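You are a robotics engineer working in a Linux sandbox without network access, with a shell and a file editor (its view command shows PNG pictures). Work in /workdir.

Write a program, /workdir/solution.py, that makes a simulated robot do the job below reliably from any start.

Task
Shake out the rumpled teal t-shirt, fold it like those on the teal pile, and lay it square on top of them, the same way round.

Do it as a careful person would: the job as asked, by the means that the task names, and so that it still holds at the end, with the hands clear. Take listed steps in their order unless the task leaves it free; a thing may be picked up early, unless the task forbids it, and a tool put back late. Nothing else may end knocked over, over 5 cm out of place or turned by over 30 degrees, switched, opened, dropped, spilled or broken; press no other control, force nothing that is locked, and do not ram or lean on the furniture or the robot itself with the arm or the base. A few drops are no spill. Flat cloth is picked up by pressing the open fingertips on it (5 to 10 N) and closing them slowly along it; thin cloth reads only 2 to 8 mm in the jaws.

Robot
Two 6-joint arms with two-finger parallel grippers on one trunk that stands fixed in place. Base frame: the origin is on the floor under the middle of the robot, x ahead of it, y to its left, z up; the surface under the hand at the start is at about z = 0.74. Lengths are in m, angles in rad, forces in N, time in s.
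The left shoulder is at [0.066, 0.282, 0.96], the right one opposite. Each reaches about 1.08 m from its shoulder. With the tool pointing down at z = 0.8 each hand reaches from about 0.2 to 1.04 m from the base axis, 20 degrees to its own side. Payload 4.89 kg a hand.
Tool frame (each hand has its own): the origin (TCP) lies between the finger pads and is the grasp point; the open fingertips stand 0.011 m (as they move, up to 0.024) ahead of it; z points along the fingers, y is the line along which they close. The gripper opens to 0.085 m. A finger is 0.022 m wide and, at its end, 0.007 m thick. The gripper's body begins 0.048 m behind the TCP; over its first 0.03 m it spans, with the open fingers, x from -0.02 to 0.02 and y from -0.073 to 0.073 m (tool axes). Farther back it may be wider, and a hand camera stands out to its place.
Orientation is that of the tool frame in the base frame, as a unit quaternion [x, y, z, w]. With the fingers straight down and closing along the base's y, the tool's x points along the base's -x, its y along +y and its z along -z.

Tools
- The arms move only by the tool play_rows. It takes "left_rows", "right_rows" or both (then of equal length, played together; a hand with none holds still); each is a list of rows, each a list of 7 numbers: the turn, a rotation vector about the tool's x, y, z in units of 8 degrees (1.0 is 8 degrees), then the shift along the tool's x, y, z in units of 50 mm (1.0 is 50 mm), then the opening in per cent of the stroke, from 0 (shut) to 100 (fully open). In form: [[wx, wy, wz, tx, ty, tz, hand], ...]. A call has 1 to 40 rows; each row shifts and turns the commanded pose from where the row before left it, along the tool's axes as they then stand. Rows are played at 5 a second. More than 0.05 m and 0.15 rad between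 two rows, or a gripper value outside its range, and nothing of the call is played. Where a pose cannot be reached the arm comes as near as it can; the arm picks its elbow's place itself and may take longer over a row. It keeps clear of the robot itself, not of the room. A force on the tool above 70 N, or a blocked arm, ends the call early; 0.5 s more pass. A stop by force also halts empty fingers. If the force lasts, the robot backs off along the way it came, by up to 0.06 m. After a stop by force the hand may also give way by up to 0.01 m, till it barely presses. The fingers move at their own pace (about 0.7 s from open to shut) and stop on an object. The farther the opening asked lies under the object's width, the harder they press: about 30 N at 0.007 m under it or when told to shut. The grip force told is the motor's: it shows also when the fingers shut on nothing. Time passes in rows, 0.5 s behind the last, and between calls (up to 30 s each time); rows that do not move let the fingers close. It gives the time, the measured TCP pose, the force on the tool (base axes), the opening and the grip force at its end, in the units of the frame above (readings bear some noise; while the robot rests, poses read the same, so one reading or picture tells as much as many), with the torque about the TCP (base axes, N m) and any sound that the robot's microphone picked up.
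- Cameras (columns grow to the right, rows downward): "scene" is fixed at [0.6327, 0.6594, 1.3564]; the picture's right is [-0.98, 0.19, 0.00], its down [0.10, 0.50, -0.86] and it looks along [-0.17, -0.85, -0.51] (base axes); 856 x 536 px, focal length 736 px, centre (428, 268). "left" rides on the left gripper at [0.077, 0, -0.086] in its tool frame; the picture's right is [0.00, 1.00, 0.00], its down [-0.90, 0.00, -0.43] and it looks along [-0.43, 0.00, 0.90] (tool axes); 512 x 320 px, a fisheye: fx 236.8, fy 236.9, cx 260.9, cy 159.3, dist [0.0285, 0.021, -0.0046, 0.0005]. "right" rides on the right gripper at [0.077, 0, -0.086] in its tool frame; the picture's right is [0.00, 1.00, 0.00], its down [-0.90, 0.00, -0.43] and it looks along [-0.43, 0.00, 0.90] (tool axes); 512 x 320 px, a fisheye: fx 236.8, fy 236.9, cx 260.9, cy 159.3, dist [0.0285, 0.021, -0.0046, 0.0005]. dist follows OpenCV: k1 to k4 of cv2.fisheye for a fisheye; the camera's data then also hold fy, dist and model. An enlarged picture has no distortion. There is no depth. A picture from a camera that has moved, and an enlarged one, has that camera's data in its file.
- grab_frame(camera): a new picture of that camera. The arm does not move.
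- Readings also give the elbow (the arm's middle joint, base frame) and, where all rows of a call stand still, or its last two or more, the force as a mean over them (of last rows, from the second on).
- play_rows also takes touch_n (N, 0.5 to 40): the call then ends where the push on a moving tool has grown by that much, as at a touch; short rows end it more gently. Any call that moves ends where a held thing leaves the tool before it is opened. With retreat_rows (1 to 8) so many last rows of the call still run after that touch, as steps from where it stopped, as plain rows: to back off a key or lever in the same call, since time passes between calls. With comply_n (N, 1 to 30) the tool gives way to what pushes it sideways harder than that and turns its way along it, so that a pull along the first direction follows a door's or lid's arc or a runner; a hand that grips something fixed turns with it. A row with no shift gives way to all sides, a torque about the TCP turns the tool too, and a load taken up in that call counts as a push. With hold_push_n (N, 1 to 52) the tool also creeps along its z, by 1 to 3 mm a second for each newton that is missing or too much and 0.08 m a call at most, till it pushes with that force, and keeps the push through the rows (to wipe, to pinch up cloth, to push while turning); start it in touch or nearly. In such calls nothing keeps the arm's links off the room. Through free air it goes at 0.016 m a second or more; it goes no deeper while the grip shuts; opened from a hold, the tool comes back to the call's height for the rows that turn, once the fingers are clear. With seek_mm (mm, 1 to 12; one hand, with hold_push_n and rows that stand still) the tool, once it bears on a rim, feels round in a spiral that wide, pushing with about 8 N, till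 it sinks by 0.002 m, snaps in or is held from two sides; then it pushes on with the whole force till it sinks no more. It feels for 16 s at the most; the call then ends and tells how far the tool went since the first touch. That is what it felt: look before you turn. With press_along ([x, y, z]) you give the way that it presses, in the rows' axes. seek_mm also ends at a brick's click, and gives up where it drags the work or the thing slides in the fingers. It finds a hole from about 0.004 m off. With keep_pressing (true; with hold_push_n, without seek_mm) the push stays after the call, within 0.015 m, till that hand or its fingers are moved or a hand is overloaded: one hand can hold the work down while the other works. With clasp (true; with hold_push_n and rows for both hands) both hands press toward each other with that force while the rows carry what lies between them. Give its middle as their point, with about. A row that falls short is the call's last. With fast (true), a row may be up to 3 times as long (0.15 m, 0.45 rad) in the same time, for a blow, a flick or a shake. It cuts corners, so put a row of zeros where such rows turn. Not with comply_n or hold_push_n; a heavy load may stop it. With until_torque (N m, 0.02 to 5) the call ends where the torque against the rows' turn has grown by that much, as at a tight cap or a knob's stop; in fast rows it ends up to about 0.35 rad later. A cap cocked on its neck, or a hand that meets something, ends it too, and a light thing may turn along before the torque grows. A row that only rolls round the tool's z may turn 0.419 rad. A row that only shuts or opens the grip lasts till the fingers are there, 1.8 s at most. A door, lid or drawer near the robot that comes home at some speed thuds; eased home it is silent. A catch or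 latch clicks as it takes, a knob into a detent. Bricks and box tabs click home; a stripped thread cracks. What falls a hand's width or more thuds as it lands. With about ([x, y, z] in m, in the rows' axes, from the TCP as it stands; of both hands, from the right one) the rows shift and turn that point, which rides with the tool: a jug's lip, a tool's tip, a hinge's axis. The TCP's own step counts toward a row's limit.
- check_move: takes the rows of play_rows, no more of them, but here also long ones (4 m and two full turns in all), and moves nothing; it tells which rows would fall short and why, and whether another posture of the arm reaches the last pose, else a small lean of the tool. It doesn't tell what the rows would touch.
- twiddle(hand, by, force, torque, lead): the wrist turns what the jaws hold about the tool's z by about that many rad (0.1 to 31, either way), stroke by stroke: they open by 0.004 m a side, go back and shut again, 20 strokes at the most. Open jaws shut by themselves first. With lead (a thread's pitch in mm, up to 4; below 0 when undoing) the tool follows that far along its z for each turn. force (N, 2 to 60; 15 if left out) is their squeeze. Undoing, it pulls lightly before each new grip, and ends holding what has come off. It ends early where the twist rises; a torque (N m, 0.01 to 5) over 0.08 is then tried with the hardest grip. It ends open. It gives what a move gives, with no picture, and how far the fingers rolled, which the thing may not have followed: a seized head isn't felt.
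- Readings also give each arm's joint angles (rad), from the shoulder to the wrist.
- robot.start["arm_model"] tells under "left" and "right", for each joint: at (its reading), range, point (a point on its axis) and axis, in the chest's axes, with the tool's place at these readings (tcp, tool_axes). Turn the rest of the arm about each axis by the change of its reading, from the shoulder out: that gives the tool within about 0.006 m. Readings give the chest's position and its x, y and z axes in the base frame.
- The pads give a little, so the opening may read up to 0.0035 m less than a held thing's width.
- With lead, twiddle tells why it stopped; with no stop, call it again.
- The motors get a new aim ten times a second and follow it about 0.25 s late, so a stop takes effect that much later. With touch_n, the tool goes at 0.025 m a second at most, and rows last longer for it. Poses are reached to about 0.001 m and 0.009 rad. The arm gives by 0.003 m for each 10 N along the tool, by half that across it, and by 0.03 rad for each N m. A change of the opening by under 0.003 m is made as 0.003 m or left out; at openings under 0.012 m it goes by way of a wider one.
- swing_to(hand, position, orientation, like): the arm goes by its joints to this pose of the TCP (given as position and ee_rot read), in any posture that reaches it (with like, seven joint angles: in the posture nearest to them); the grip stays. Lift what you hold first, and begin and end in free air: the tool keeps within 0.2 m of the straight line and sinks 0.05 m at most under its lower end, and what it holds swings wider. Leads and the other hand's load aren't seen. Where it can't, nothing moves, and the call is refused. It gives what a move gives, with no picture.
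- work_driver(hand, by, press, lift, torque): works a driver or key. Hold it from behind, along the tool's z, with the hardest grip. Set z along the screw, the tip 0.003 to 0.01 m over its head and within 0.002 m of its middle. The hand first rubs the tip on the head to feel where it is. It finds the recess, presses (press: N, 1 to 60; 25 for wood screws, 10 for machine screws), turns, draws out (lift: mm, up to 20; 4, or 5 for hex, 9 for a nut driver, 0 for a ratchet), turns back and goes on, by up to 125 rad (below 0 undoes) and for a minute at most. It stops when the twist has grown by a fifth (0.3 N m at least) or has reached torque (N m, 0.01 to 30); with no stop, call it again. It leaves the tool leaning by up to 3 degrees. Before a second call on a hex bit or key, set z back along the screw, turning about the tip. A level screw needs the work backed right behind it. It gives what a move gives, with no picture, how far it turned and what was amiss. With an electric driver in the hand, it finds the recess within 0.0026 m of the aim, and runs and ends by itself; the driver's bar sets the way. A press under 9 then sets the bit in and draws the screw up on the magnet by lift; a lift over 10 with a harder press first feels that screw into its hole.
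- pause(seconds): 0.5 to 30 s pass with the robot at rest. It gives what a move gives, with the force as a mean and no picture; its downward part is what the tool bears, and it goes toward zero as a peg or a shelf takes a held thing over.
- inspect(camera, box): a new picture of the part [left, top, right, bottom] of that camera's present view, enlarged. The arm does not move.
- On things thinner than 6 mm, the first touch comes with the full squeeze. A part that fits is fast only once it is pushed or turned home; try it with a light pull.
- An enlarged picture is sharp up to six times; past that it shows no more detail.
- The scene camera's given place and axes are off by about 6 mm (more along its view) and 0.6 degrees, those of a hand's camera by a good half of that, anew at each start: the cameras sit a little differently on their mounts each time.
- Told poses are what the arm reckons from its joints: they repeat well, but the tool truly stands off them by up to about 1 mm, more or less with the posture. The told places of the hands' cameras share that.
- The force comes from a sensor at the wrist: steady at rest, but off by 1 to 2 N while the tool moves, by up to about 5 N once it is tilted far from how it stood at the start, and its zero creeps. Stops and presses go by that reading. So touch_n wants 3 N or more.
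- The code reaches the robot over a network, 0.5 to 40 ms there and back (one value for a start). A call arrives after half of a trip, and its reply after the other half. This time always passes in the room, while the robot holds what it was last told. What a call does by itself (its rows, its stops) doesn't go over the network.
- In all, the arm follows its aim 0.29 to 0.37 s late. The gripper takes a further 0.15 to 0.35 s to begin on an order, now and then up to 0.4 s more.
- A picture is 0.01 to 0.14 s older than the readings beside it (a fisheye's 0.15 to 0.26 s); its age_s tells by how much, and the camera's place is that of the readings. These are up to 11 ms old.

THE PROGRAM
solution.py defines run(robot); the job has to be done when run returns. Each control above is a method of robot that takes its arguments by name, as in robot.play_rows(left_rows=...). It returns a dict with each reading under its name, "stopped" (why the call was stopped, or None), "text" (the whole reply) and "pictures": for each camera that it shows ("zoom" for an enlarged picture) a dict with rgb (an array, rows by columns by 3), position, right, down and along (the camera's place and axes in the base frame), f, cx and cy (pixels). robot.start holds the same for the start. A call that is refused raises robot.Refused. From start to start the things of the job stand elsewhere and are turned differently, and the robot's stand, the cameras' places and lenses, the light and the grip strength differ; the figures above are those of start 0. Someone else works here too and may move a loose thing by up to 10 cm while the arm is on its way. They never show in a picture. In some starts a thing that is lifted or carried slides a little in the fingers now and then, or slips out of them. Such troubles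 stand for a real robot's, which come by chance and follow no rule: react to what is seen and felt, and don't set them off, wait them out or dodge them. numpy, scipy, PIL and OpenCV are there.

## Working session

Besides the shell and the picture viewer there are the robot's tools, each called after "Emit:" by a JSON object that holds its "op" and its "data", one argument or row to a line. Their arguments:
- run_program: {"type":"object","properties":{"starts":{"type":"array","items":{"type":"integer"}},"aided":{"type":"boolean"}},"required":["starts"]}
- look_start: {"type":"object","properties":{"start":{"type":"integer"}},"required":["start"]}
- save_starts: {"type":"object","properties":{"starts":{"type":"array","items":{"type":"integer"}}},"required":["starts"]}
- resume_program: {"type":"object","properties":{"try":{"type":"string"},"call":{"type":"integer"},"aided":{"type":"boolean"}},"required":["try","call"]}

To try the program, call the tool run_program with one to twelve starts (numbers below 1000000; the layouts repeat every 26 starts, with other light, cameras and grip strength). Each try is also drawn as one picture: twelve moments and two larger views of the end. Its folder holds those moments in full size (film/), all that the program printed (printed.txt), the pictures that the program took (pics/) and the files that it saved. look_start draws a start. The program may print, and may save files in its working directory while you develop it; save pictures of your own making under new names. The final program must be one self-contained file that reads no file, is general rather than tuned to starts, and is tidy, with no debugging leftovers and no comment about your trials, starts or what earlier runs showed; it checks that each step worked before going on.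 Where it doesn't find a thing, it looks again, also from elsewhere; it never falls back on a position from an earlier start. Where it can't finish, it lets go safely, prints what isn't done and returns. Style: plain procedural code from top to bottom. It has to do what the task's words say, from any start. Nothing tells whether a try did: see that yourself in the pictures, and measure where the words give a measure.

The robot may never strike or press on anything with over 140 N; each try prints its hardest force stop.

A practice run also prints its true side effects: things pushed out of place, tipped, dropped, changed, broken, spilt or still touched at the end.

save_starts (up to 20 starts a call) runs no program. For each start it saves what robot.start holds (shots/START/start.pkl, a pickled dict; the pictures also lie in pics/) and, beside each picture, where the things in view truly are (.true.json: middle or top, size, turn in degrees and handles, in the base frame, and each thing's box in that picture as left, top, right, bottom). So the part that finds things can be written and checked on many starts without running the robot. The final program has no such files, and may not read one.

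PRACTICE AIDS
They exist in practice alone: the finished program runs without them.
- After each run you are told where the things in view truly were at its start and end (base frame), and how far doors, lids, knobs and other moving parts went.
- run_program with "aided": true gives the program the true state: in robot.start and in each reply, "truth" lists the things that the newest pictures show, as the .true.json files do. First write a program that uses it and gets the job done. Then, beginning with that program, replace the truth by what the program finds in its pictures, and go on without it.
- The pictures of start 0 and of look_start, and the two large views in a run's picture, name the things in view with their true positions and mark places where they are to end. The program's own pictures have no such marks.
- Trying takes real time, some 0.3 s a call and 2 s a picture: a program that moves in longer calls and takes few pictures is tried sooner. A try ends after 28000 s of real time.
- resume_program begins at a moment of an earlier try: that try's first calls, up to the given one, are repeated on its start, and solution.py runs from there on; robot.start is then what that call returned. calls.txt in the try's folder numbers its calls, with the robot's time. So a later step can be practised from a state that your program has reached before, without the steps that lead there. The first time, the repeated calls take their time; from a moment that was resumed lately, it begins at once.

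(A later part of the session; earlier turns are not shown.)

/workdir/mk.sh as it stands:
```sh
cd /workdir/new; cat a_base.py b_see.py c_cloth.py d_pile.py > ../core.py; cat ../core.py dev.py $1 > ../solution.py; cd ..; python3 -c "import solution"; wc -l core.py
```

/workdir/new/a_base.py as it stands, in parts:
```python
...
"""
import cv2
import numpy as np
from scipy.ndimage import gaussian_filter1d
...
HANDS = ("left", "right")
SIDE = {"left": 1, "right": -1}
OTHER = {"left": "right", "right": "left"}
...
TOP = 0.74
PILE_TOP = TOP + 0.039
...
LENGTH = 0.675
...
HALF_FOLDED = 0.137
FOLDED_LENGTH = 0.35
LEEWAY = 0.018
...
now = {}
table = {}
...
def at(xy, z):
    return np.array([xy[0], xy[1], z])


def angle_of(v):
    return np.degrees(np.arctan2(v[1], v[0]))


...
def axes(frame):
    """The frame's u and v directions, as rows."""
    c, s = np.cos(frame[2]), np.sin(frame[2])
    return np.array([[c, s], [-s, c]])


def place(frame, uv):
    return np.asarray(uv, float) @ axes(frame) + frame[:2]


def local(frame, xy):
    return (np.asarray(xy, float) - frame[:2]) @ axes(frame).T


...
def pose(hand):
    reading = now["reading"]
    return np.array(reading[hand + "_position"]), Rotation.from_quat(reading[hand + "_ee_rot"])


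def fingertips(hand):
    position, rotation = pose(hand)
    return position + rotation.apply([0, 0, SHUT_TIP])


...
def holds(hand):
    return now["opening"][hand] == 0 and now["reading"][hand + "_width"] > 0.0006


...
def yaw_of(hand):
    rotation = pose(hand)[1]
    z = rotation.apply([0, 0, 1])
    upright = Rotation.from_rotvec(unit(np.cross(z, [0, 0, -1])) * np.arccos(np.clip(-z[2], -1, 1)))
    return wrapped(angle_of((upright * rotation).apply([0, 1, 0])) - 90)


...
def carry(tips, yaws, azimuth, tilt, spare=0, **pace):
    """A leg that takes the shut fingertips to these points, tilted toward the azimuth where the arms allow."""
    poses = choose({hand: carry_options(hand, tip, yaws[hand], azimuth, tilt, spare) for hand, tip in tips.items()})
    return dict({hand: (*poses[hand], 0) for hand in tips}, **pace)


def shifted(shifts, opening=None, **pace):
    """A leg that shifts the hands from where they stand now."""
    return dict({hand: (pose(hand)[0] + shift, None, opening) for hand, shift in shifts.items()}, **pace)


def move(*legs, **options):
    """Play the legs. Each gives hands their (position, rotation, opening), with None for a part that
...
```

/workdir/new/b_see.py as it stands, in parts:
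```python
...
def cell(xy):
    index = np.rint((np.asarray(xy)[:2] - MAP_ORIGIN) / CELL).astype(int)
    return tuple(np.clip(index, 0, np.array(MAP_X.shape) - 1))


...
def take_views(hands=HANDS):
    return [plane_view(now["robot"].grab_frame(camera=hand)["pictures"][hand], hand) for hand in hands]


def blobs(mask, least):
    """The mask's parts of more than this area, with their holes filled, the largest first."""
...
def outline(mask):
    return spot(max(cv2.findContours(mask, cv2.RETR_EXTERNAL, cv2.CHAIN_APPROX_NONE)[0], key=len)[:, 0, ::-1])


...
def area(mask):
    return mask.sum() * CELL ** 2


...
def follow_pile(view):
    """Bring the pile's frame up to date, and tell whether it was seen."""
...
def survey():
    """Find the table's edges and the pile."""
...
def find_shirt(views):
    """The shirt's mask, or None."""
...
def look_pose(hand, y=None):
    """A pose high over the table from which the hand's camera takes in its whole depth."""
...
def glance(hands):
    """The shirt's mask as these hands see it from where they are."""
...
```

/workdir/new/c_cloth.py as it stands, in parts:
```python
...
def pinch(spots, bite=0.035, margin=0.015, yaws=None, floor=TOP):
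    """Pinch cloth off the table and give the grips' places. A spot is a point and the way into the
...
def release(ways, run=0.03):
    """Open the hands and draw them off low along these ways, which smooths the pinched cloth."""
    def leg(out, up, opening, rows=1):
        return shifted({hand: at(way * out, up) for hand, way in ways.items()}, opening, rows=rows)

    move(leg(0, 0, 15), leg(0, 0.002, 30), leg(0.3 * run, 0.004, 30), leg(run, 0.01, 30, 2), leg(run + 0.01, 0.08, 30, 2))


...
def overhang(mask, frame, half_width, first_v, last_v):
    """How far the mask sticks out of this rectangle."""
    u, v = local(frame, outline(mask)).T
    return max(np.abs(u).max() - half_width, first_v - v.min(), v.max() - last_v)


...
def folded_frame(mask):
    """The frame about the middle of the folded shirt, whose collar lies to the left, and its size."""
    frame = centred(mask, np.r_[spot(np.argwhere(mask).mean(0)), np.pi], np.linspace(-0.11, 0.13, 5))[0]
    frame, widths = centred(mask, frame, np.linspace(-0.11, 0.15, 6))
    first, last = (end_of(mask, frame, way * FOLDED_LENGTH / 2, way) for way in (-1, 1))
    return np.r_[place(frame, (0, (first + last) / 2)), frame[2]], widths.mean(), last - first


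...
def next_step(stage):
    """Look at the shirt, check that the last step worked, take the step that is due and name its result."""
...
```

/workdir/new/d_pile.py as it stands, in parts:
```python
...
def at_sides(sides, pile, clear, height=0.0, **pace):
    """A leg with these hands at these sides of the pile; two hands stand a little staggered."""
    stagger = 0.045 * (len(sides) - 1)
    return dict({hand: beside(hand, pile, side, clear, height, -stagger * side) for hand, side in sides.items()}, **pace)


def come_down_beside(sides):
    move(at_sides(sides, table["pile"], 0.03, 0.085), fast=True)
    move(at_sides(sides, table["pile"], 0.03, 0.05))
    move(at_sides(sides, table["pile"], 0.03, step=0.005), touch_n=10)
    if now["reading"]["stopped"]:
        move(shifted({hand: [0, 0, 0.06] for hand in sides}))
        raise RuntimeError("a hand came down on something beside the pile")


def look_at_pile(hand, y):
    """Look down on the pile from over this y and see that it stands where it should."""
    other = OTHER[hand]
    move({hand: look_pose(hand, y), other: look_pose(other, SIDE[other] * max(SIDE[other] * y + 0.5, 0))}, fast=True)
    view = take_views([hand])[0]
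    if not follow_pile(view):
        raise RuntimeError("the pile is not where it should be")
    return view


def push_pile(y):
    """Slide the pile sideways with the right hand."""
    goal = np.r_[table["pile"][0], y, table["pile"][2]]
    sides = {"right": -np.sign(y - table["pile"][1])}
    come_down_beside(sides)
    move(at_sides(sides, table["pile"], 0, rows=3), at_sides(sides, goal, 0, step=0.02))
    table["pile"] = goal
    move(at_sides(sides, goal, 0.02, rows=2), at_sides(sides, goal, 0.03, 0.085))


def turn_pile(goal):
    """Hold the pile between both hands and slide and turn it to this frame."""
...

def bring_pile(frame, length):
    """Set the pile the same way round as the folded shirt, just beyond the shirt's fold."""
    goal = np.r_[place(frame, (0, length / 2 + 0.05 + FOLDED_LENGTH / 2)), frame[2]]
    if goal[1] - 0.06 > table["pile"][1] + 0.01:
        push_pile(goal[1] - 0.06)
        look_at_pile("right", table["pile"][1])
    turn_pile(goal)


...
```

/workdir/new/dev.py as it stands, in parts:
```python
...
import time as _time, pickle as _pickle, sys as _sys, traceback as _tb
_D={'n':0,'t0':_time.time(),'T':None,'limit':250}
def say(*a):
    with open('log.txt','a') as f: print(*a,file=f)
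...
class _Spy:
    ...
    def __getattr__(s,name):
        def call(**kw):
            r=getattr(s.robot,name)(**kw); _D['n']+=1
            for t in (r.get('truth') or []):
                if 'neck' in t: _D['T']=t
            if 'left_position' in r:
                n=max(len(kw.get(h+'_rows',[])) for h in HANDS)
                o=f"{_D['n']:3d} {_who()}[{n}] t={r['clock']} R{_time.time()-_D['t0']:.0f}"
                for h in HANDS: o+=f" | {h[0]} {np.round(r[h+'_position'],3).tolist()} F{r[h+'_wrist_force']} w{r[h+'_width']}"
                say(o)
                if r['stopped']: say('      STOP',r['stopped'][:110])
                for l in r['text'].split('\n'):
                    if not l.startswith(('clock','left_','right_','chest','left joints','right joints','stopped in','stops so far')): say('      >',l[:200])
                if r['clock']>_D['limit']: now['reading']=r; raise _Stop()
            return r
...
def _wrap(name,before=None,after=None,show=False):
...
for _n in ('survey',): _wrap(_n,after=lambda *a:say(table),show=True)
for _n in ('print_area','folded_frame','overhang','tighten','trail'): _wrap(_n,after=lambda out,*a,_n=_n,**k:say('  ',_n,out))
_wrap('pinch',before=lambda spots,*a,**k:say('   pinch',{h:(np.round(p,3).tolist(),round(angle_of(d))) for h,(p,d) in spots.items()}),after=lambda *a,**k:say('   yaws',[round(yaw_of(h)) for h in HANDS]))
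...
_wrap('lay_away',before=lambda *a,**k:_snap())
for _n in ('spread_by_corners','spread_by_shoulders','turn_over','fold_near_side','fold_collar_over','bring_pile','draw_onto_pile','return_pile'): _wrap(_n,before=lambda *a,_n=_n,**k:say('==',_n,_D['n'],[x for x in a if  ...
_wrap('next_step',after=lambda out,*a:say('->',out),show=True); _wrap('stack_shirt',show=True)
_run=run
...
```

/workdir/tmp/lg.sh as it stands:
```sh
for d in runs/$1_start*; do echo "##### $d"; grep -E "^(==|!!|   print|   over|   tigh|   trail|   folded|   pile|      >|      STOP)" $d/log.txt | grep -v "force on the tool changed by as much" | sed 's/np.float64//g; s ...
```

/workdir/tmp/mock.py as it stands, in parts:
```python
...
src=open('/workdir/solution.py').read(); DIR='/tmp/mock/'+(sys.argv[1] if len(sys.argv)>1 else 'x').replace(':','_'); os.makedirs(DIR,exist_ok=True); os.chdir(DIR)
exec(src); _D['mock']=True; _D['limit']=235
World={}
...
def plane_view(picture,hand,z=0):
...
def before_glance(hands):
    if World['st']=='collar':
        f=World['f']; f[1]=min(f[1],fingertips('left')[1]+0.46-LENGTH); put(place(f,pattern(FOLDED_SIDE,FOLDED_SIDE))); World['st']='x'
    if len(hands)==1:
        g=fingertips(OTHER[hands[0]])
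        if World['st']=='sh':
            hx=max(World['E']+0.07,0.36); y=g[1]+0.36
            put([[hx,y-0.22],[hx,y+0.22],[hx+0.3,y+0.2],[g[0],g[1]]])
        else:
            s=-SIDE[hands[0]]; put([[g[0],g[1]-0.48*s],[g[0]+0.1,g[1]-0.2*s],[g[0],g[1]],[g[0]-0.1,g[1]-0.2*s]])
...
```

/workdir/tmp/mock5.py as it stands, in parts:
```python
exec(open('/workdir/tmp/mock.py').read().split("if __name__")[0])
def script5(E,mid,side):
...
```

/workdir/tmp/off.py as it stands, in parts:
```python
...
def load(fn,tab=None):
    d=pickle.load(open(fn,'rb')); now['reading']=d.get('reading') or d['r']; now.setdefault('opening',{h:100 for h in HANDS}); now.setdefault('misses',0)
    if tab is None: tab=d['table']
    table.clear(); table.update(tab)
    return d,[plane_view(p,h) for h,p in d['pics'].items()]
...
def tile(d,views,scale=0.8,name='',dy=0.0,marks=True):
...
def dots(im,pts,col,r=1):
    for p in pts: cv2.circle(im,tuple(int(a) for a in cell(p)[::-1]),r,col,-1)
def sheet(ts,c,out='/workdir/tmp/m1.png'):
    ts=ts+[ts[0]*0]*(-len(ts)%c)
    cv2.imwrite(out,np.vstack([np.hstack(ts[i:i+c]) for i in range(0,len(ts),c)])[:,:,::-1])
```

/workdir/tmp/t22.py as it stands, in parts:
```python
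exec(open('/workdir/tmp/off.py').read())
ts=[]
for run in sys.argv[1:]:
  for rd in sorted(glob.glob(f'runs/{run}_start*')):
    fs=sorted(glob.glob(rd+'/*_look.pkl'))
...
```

```bash
cd /workdir; python3 - <<'E'
p='new/d_pile.py'; s=open(p).read()
def sub(a,b,new):
    global s
    i=s.index(a); j=s.index(b,i) if b else len(s)
    s=s[:i]+new+s[j:]
sub('def come_down_beside','def push_pile','''def come_down_beside(sides):
    move(at_sides(sides, table["pile"], 0.03, 0.085), fast=True)
    move(at_sides(sides, table["pile"], 0.03, 0.05))
    move(at_sides(sides, table["pile"], 0.03, step=0.005), touch_n=10)
    if now["reading"]["stopped"]:
        raise RuntimeError("a hand came down on something beside the pile")


def look_at_pile(hand, aside=0.0):
    """Look down on the pile, from other places too if need be, and bring its frame up to date."""
    other = OTHER[hand]
    for y in table["pile"][1] + aside + np.array([0, 0.12, -0.08]):
        move({hand: look_pose(hand, y), other: look_pose(other, SIDE[other] * max(SIDE[other] * y + 0.5, 0))}, fast=True)
        view = take_views([hand])[0]
        if follow_pile(view):
            return view
    raise RuntimeError("the pile is not where it should be")


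''')
sub('def bring_pile(',None,'''def move_pile(goal, turning_y):
    """Take the next step that brings the pile to this frame, and tell whether it stands there. Both
    hands reach it from turning_y on."""
    look_at_pile("right")
    x, y, angle = table["pile"]
    lengthwise = abs(np.sin(angle)) > 0.97
    if abs(angle - goal[2]) < 0.1 and abs(x - goal[0]) < 0.03:
        if abs(y - goal[1]) < 0.02 or not lengthwise:
            return True
        push_pile(goal[1])
    elif lengthwise and y < turning_y - 0.03:
        push_pile(turning_y)
    else:
        turn_pile(np.r_[goal[0], max(goal[1], turning_y), goal[2]])
    return False


def stack_mask(view):
    """The outline of the pile with what lies on it."""
    above = plane_view(view["picture"], view["hand"], PILE_TOP + 0.004)
    for part in blobs(above["teal"], 0.06):
        if part[cell(table["pile"])]:
            return part
    raise RuntimeError("the pile is out of sight")


def draw_onto_pile(width, length):
    """Pinch the shirt's fold with both hands and draw it along onto the pile, or tell that it is there."""
    view = look_at_pile("left", 0.2)
    pile, mask = table["pile"], find_shirt([view])
    if mask is not None and area(mask) > 0.8 * width * length:
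        frame, width, length = folded_frame(mask)
        floor, inset = TOP, 0
    else:
        short = -length / 2 - local(pile, outline(stack_mask(view)))[:, 1].min()
        if short < LEEWAY:
            return True
        frame, floor, inset = np.r_[place(pile, (0, -short)), pile[2]], PILE_TOP, 0.02
    down = axes(frame)[1]
    spots = {hand: (place(frame, (SIDE[hand] * (width / 2 - 0.035), length / 2 - inset)), -down) for hand in HANDS}
    grips = pinch(spots, 0.033, 0.017, {"left": 0, "right": 0}, floor + 0.002)
    yaws = {hand: yaw_of(hand) + np.degrees(pile[2] - frame[2]) for hand in HANDS}
    ends = {hand: place(pile, local(frame, grip) * [1.01, 1]) for hand, grip in grips.items()}

    def along(part, height, **pace):
        tips = {hand: at(grips[hand] + (ends[hand] - grips[hand]) * part, PILE_TOP + height) for hand in HANDS}
        return carry(tips, yaws, angle_of(-down), 20 * part, at(0.035 * down, 0.07), **pace)

    move(along(0.04, 0.022, rows=3), *[along(part, 0.022, step=0.025) for part in (0.33, 0.66, 0.97)], along(1, 0.012, rows=2))
    release({hand: axes(pile)[1] for hand in HANDS}, 0.025)
    return False


# ---------------------------------------------------------------- the job

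def fold_shirt():
    stage, trouble, failures = "heaped", "it did not come out neat", 0
    for _ in range(40):
        try:
            stage, failures = next_step(stage), 0
        except RuntimeError as error:
            trouble, failures = error, failures + 1
            stage = "stuck" if failures >= 3 else stage
        if stage == "checked":
            return
    raise RuntimeError(f"the shirt is not folded: {trouble}")


def let_go():
    """Put down whatever is still held, and lift the open hands clear."""
    lower = {hand: [0, 0, min(0, TOP + 0.1 - pose(hand)[0][2])] for hand in HANDS if holds(hand)}
    shut = {hand: (None, None, max(40, now["opening"][hand])) for hand in HANDS}
    for leg in (lambda: shifted(lower), lambda: dict(shut, rows=3), lambda: shifted({hand: [0, 0, 0.07] for hand in HANDS})):
        with suppress(RuntimeError):
            move(leg(), {hand: (None, None, None) for hand in HANDS})


def repeat(what, step, *arguments):
    """Repeat a step until it tells that its work is done."""
    trouble = "it did not stay in place"
    for _ in range(7):
        try:
            if step(*arguments):
                return
        except RuntimeError as error:
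            trouble = error
            let_go()
    raise RuntimeError(f"{what}: {trouble}")


def stack_shirt():
    frame, width, length = folded_frame(glance(HANDS))
    home = table["pile"]
    goal = np.r_[place(frame, (0, length / 2 + 0.05 + FOLDED_LENGTH / 2)), frame[2]]
    try:
        repeat("the pile is not beside the shirt", move_pile, goal, goal[1] - 0.06)
        repeat("the shirt is not on the pile", draw_onto_pile, width, length)
    finally:
        repeat("the pile is not back in its place", move_pile, home, goal[1] - 0.06)
    mask = stack_mask(look_at_pile("right"))
    if overhang(mask, table["pile"], HALF_FOLDED, -FOLDED_LENGTH / 2, FOLDED_LENGTH / 2) > 0.025:
        raise RuntimeError("the shirt does not lie square on the pile")


def run(robot):
    now.update(robot=robot, reading=robot.start, opening={hand: 100 for hand in HANDS}, misses=0, corners=0, turns=0)
    try:
        survey()
        fold_shirt()
        stack_shirt()
    except (RuntimeError, robot.Refused) as trouble:
        print("Not done:", trouble)
        let_go()
''')
open(p,'w').write(s)
p='new/a_base.py'; s=open(p).read()
s=s.replace('import cv2\n','from contextlib import suppress\n\nimport cv2\n')
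open(p,'w').write(s)

p='new/dev.py'; s=open(p).read()
s=s.replace("'limit':250}","'limit':2500,'real':3500}")
s=s.replace("if r['clock']>_D['limit']:","if r['clock']>_D['limit'] or _time.time()-_D['t0']>_D['real']:")
s=s.replace("('print_area','folded_frame','overhang','tighten','trail')","('print_area','folded_frame','overhang','tighten','trail','centred','end_of')")
s=s.replace("'bring_pile','draw_onto_pile','return_pile'","'push_pile','turn_pile','draw_onto_pile'")
s=s.replace("_wrap('stack_shirt',show=True)","[_wrap(_n,show=True) for _n in ('stack_shirt','move_pile','draw_onto_pile')]")
s+='''
def _lenient(name,loose):
    inner=globals()[name]
    def wrapper(*a):
        global LEEWAY
        out=inner(*a); ok=out is not None and out is not False and out is not np.False_
        say('   verdict',name,ok)
        if not ok and loose:
            keep=LEEWAY; LEEWAY=loose
            try: out=inner(*a)
            finally: LEEWAY=keep
        return out
    globals()[name]=wrapper
_lenient('strip_frame',0.04); _lenient('is_neat',0.045)
'''
open(p,'w').write(s)
s=open('tmp/mock.py').read()
s=s.replace("_D['limit']=235","_D['limit']=300").replace("fingertips('left')[1]+0.46-LENGTH","fingertips('left')[1]+0.14-LENGTH")
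open('tmp/mock.py','w').write(s)
E
sh mk.sh; (timeout 550 python3 tmp/mock.py :3 > /tmp/ma.txt 2>&1 &  timeout 550 python3 tmp/mock.py 3:6 > /tmp/mb.txt 2>&1; wait); cat /tmp/ma.txt /tmp/mb.txt
```

```text
1113 core.py
0.44 0.12 -1 t 198 calls 146 spread_by_c spread_by_s turn_over turn_over fold_near_s fold_collar push_pile turn_pile draw_onto_p draw_onto_p turn_pile push_pile
     1 ('release<fold_collar_over73', 'r', 'far', [0.73, 0.37, 0.87], 0.821, 0.99)
0.44 -0.17 1 t 189 calls 137 spread_by_c spread_by_s turn_over fold_near_s fold_collar push_pile turn_pile draw_onto_p draw_onto_p turn_pile push_pile
0.54 0.03 1 t 184 calls 137 spread_by_c spread_by_s turn_over fold_near_s fold_collar push_pile turn_pile draw_onto_p draw_onto_p turn_pile push_pile
     1 ('come_down_beside<turn_pile109', 'gap', 0.128)
0.49 0.19 -1 t 196 calls 146 spread_by_c spread_by_s turn_over turn_over fold_near_s fold_collar push_pile turn_pile draw_onto_p draw_onto_p turn_pile push_pile
     2 ('release<fold_collar_over73', 'r', 'far', [0.77, 0.33, 0.87], 0.824, 0.98)
0.29 -0.02 1 t 184 calls 137 spread_by_c spread_by_s turn_over fold_near_s fold_collar push_pile turn_pile draw_onto_p draw_onto_p turn_pile push_pile
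0.19 0.17 -1 t 194 calls 146 spread_by_c spread_by_s turn_over turn_over fold_near_s fold_collar push_pile turn_pile draw_onto_p draw_onto_p turn_pile push_pile
     1 ('release<fold_collar_over73', 'r', 'far', [0.66, 0.42, 0.87], 0.82, 0.99)
```

Emit:
{"op": "run_program", "data": {
  "starts": [26,29,35,39,43,48],
  "aided": true
}}

```text
start 26: the program ran to its end; ended at 356 s after 189 calls; force stops 0; side effects: none; picture: runs/021_start26/film.png
truly, at the start (base frame, m): teal t-shirt middle [0.628, -0.004, 0.785], its own corners (two of the hem, then the upper outer ends) [[0.626, -0.016, 0.795], [0.713, 0.008, 0.741], [0.65, -0.019, 0.741], [0.625, 0.122, 0.741]], the middle of its top edge [0.632, 0.034, 0.744], 13% lying open; folded teal t-shirt middle [0.641, -0.484, 0.769], turned -89.0 degrees
truly, at the end (base frame, m): teal t-shirt middle [0.802, 0.036, 0.745], its own corners (two of the hem, then the upper outer ends) [[0.614, 0.386, 0.742], [0.899, 0.378, 0.746], [0.81, -0.14, 0.747], [0.503, -0.139, 0.742]], the middle of its top edge [0.835, -0.268, 0.743], 75% lying open; folded teal t-shirt middle [0.658, -0.479, 0.749], turned -91.0 degrees; folded teal t-shirt middle [0.641, -0.484, 0.769], turned -89.0 degrees

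start 29: the program ran to its end; ended at 348 s after 171 calls; force stops 0; side effects: crew tee is still touched; picture: runs/021_start29/film.png
truly, at the start (base frame, m): teal t-shirt middle [0.716, 0.117, 0.785], its own corners (two of the hem, then the upper outer ends) [[0.717, 0.105, 0.795], [0.797, 0.148, 0.741], [0.741, 0.108, 0.741], [0.686, 0.239, 0.741]], the middle of its top edge [0.711, 0.156, 0.744], 13% lying open
truly, at the end (base frame, m): teal t-shirt middle [0.355, 0.131, 1.124], its own corners (two of the hem, then the upper outer ends) [[0.315, 0.448, 1.346], [0.37, 0.485, 0.954], [0.429, -0.046, 0.819], [0.26, -0.054, 1.178]], the middle of its top edge [0.414, -0.11, 1.193], 20% lying open

start 35: the program ran to its end; ended at 334 s after 233 calls; force stops 1, the hardest at 77 N; side effects: crew pile was pushed out of place; picture: runs/021_start35/film.png
truly, at the start (base frame, m): teal t-shirt middle [0.38, 0.178, 0.785], its own corners (two of the hem, then the upper outer ends) [[0.38, 0.166, 0.795], [0.463, 0.203, 0.741], [0.405, 0.167, 0.741], [0.358, 0.302, 0.741]], the middle of its top edge [0.378, 0.217, 0.744], 13% lying open; folded teal t-shirt middle [0.441, -0.384, 0.769], turned -89.0 degrees; folded teal t-shirt middle [0.458, -0.379, 0.749], turned -91.0 degrees
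truly, at the end (base frame, m): teal t-shirt middle [0.482, -0.118, 0.766], its own corners (two of the hem, then the upper outer ends) [[0.592, -0.028, 0.749], [0.65, -0.101, 0.745], [0.515, -0.051, 0.767], [0.472, -0.133, 0.769]], the middle of its top edge [0.636, -0.051, 0.745], 24% lying open
Not done: the pile is not back in its place: the pile is not where it should be

start 39: the program ran to its end; ended at 344 s after 177 calls; force stops 0; side effects: crew tee is still touched; picture: runs/021_start39/film.png
truly, at the start (base frame, m): teal t-shirt middle [0.525, -0.085, 0.785], its own corners (two of the hem, then the upper outer ends) [[0.528, -0.097, 0.795], [0.602, -0.045, 0.741], [0.551, -0.091, 0.741], [0.482, 0.033, 0.741]], the middle of its top edge [0.517, -0.047, 0.744], 13% lying open; folded teal t-shirt middle [0.541, -0.584, 0.769], turned -89.0 degrees; folded teal t-shirt middle [0.558, -0.579, 0.749], turned -91.0 degrees
truly, at the end (base frame, m): teal t-shirt middle [0.311, -0.04, 1.094], its own corners (two of the hem, then the upper outer ends) [[0.318, -0.285, 0.776], [0.324, 0.169, 0.768], [0.283, 0.343, 1.245], [0.272, -0.375, 1.252]], the middle of its top edge [0.284, -0.026, 1.126], 14% lying open

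start 43: the program ran to its end; ended at 358 s after 180 calls; force stops 0; side effects: crew tee is still touched; picture: runs/021_start43/film.png
truly, at the start (base frame, m): teal t-shirt middle [0.723, -0.039, 0.785], its own corners (two of the hem, then the upper outer ends) [[0.723, -0.051, 0.795], [0.808, -0.021, 0.741], [0.747, -0.052, 0.741], [0.712, 0.086, 0.741]], the middle of its top edge [0.725, -0.001, 0.744], 13% lying open; folded teal t-shirt middle [0.791, -0.534, 0.769], turned -89.0 degrees; folded teal t-shirt middle [0.808, -0.529, 0.749], turned -91.0 degrees
truly, at the end (base frame, m): teal t-shirt middle [0.724, 0.277, 0.786], its own corners (two of the hem, then the upper outer ends) [[0.662, -0.037, 0.742], [0.628, 0.246, 0.756], [0.726, 0.538, 1.032], [0.802, 0.036, 0.767]], the middle of its top edge [0.627, 0.342, 0.752], 29% lying open; scrap tray middle [0.897, 0.82, 0.757], turned -90.0 degrees

start 48: the program ran to its end; ended at 382 s after 186 calls; force stops 0; side effects: crew tee is still touched; picture: runs/021_start48/film.png
truly, at the start (base frame, m): teal t-shirt middle [0.704, -0.235, 0.785], its own corners (two of the hem, then the upper outer ends) [[0.702, -0.247, 0.795], [0.789, -0.222, 0.741], [0.727, -0.249, 0.741], [0.699, -0.11, 0.741]], the middle of its top edge [0.707, -0.197, 0.744], 13% lying open; folded teal t-shirt middle [0.691, -0.734, 0.769], turned -89.0 degrees
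truly, at the end (base frame, m): teal t-shirt middle [0.651, -0.252, 0.783], its own corners (two of the hem, then the upper outer ends) [[0.569, -0.306, 0.755], [0.543, -0.42, 0.763], [0.609, -0.212, 0.741], [0.73, -0.166, 0.757]], the middle of its top edge [0.61, 0.001, 0.742], 19% lying open; folded teal t-shirt middle [0.691, -0.734, 0.769], turned -89.0 degrees; folded teal t-shirt middle [0.708, -0.729, 0.749], turned -91.0 degrees
```

```bash
cd /workdir; sed -i 's/   folded|   pile|/   folded|   verd|   pile|/' tmp/lg.sh; sh tmp/lg.sh 021 | cut -c1-230; python3 tmp/sh.py 0.55 8 021:26 021:29 021:35 021:39 021:43 021:48
```

```text
##### runs/021_start26
 P 0.0
== corners 11 ['left'] trail 0.613 trail 0.786 tighten 0.730 P 0.0
== corners 36 ['right'] trail 0.799 tighten 0.758 P 0.003
== corners 55 ['left'] trail 0.719 tighten 0.675 P 0.0
== corners 74 ['right'] trail 0.797 tighten 0.729 P 0.0
== corners 93 ['left'] trail 0.778 tighten 0.762 P 0.009
== shoulders 110 tighten 0.613 P 0.005
== shoulders 130
!! next_step a place is out of reach [('shoulders', 738), ('pinch', 563), ('pinch_poses', 555)] P 0.005
== shoulders 134
!! next_step a place is out of reach [('shoulders', 738), ('pinch', 563), ('pinch_poses', 555)] P 0.005
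== shoulders 138
!! next_step a place is out of reach [('shoulders', 738), ('pinch', 563), ('pinch_poses', 555)] P 0.005
== corners 144 ['left'] trail 0.771 tighten 0.703 P 0.010
== shoulders 161 tighten 0.597 P 0.007
== turn_over 181 [0.135]
##### runs/021_start29
 P 0.0
== corners 11 ['left'] trail 0.672 tighten 0.674 P 0.0
== shoulders 28 tighten 0.602 P 0.0
== turn_over 48 [0.175] P 0.005
== turn_over 60 [0.135] P 0.0
== fold_near_side 72 P 0.0 verdict strip_frame False overhang 0.007
== fold_collar_over 81
!! next_step the cloth's edge is not where it was expected [('fold_collar_over', 868), ('end_of', 829), ('edge', 331)]
== corners 86 ['right'] trail 0.772 tighten 0.707 P 0.0
== shoulders 103 tighten 0.576 P 0.0
== corners 125 ['right'] trail 0.722 tighten 0.667 P 0.002
== corners 144 ['left'] trail 0.805 tighten 0.762 P 0.006
== shoulders 161
##### runs/021_start35
 P 0.0
== corners 11 ['left'] trail 0.695 tighten 0.714 P 0.0
== shoulders 28 tighten 0.605 P 0.0
== turn_over 48 [0.175] P 0.005
== turn_over 60 [0.135] P 0.0
== fold_near_side 72 P 0.0 verdict strip_frame False overhang 0.001
== fold_collar_over 81 P 0.010 folded_frame (([0.555, 0.272, 3.243]), (0.273), (0.321)) verdict is_neat False folded_frame (([0.555, 0.272, 3.243]), (0.273), (0.321)) overhang 0.008 folded_frame (([0.561, 0.279, 3.204]), (0.273), 
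== push_pile 98 [(-0.166)] pile [ 0.423 -0.163 1.639]
== turn_pile 106 pile [ 0.585 -0.107 3.085]
== turn_pile 122 pile [ 0.585 -0.107 3.181]
== draw_onto_pile 138 [(0.273), (0.323)] pile [ 0.584 -0.109 3.176] folded_frame (([0.556, 0.281, 3.315]), (0.263), (0.323))
== draw_onto_pile 146 [(0.273), (0.323)] pile [ 0.585 -0.104 3.182] pile [ 0.589 -0.108 3.188 ]
== turn_pile 156
 STOP stopped in row 6 (right hand): the force on the tool passed its limit at 77 N (the readings are from after the
!! move_pile stopped in row 6 (right hand): the force on the tool passed its limit at 77 N (the readings are from after the stop); the commanded pose is now the measured one [('move_pile', 1
!! move_pile the pile is not where it should be [('move_pile', 1004), ('look_at_pile', 973)]
!! move_pile the pile is not where it should be [('move_pile', 1004), ('look_at_pile', 973)]
!! move_pile the pile is not where it should be [('move_pile', 1004), ('look_at_pile', 973)]
!! move_pile the pile is not where it should be [('move_pile', 1004), ('look_at_pile', 973)]
!! move_pile the pile is not where it should be [('move_pile', 1004), ('look_at_pile', 973)]
!! move_pile the pile is not where it should be [('move_pile', 1004), ('look_at_pile', 973)]
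!! stack_shirt the pile is not back in its place: the pile is not where it should be [('stack_shirt', 1099), ('repeat', 1088)]
##### runs/021_start39
 P 0.0
== corners 11 ['left'] trail 0.686 tighten 0.701 P 0.0
== corners 30 ['right'] trail 0.768 tighten 0.734 P 0.0
== corners 49 ['left'] trail 0.769 tighten 0.809 P 0.0
== corners 68 ['left'] trail 0.801 tighten 0.760 P 0.0
== corners 87 ['right'] trail 0.740 tighten 0.697 P 0.0
== corners 106 ['left'] trail 0.781 tighten 0.747 P 0.0
== corners 125 ['left'] trail 0.595 trail 0.693 tighten 0.710 P 0.003
== corners 150 ['right'] trail 0.772 tighten 0.742 P 0.001
== corners 169 ['left'] trail 0.745
##### runs/021_start43
 P 0.0
== corners 11 ['left'] trail 0.680 tighten 0.694 P 0.0
== corners 30 ['left'] trail 0.731 tighten 0.737 P 0.0
== shoulders 47 tighten 0.605 P 0.0
== turn_over 67 [0.175] P 0.007
== turn_over 79 [0.135] P 0.0
== turn_over 91 [0.175] P 0.006
== turn_over 103 [0.135] P 0.0
== corners 117 ['left'] trail 0.808 tighten 0.745 P 0.0
== corners 136 ['left'] trail 0.765 tighten 0.776 P 0.0
== corners 155 ['right'] trail 0.761 tighten 0.714 P 0.002
== corners 174 ['left'] trail 0.799
##### runs/021_start48
 P 0.0
== corners 11 ['left'] trail 0.665 tighten 0.705 P 0.0
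== shoulders 28 tighten 0.585 P 0.0
== turn_over 48 [0.175] P 0.006
== turn_over 60 [0.135] P 0.0
== corners 74 ['right'] trail 0.758 tighten 0.735 P 0.008
== shoulders 91 tighten 0.573 P 0.004
== turn_over 111 [0.135] P 6.25e-05
== fold_near_side 123 P 0.0 verdict strip_frame False overhang -5.445e-05
== fold_collar_over 132
 STOP stopped in row 3 (left hand): the held thing left the tool; the commanded pose is now the measured one
!! next_step stopped in row 3 (left hand): the held thing left the tool; the commanded pose is now the measured one [('fold_collar_over', 864), ('move', 242)]
== corners 135 ['left'] trail 1.041
!! next_step a pinch caught no cloth [('corners', 702), ('pinch', 582)]
== corners 143 ['left'] trail 1.045
!! next_step a pinch caught no cloth [('corners', 702), ('pinch', 582)]
== corners 151 ['left'] trail 1.049
 STOP stopped in row 3 (right hand): the held thing left the tool; the commanded pose is now the measured one
!! next_step stopped in row 3 (right hand): the held thing left the tool; the commanded pose is now the measured one [('corners', 707), ('hang', 610), ('move', 242)]
== corners 158 ['left'] trail 1.067 tighten 0.809 P 0.0
== corners 177 ['right'] trail 0.565
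```

View /workdir/tmp/m1.png

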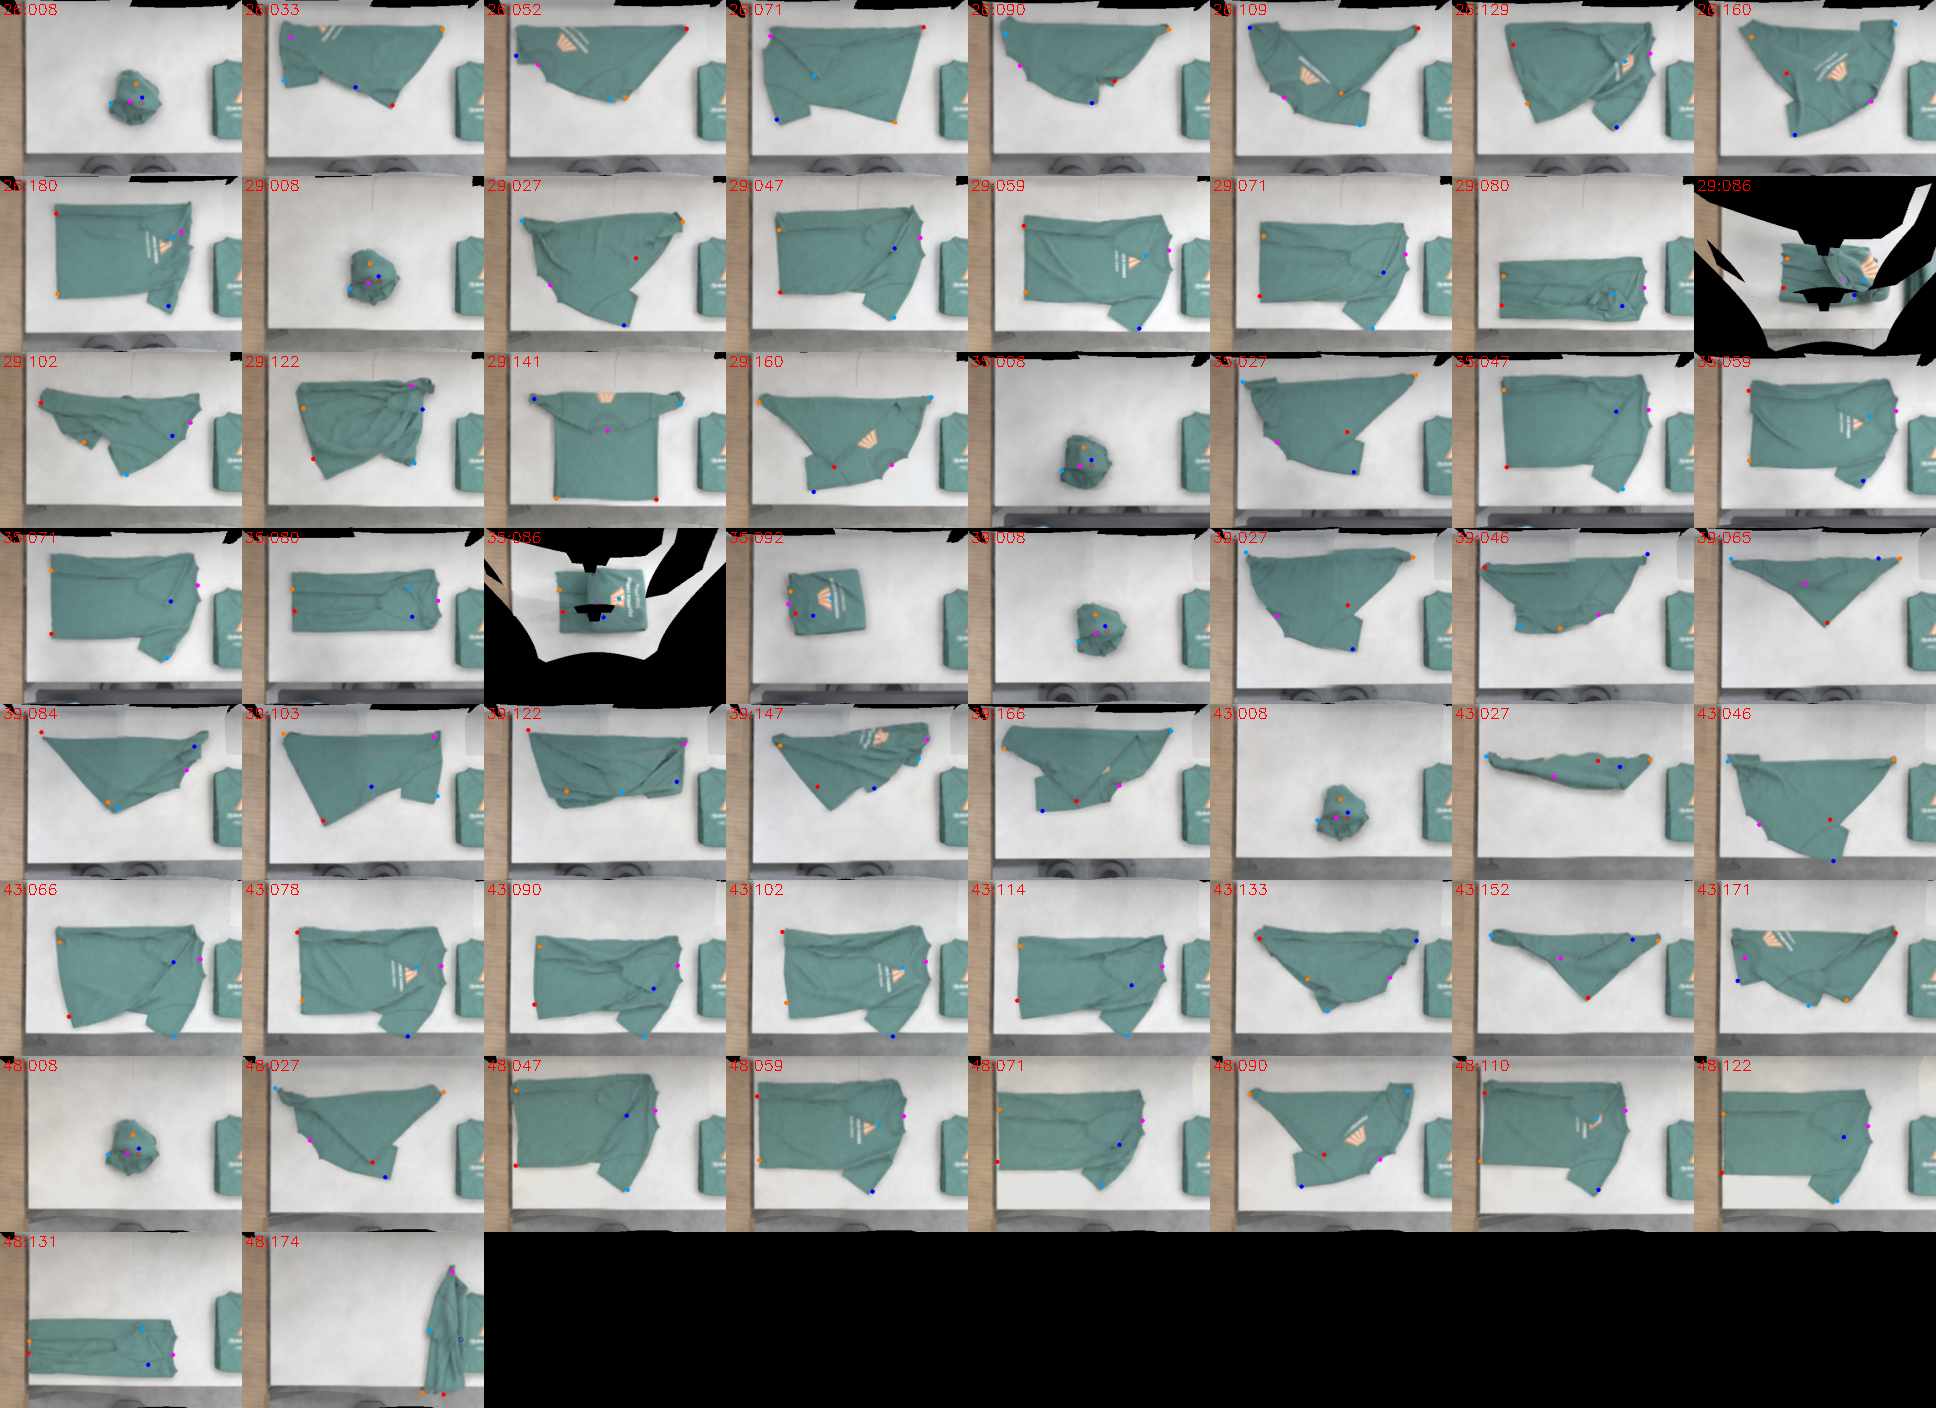

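```bash
cd /workdir; cat > tmp/t23.py <<'E'
exec(open('/workdir/tmp/off.py').read())
import re
ts=[]
for run in sys.argv[1:]:
  for rd in sorted(glob.glob(f'runs/{run}_start*')):
    L=open(rd+'/log.txt').read().split('\n'); lastT=None
    for l in L:
        if l.startswith('      T '): lastT=int(l.split()[1])
        if l.startswith('   trail'):
            nums=[float(x) for x in re.findall(r'-?\d+\.\d*',l.replace('float64',''))]
            fn=f'{rd}/{lastT:03d}_look.pkl'; d,vs=load(fn); im=tile(d,vs); m=find_shirt(vs)
            dots(im,outline(m)[::2],(0,0,255),0); dots(im,[nums[:2]],(255,255,0),2)
            i,j=cell(nums[:2]); hand=list(d['pics'])[0]
            j0=j-25 if hand=='right' else j-175
            c=im[max(0,i-65):i+65,max(j0,0):j0+200][::-1,::-1]
            o=np.zeros((130,200,3),np.uint8); o[:c.shape[0],:c.shape[1]]=c
            if hand=='left': o=o[:,::-1].copy()
            o=cv2.resize(o,None,fx=1.2,fy=1.2); cv2.putText(o,f"{rd.split('t')[-1]}:{lastT} {nums[-1]:.2f}",(2,12),0,0.45,(255,0,0),1); ts.append(o)
sheet(ts,8); print(len(ts))
E
python3 tmp/t23.py 020 021
```

```text
65
```

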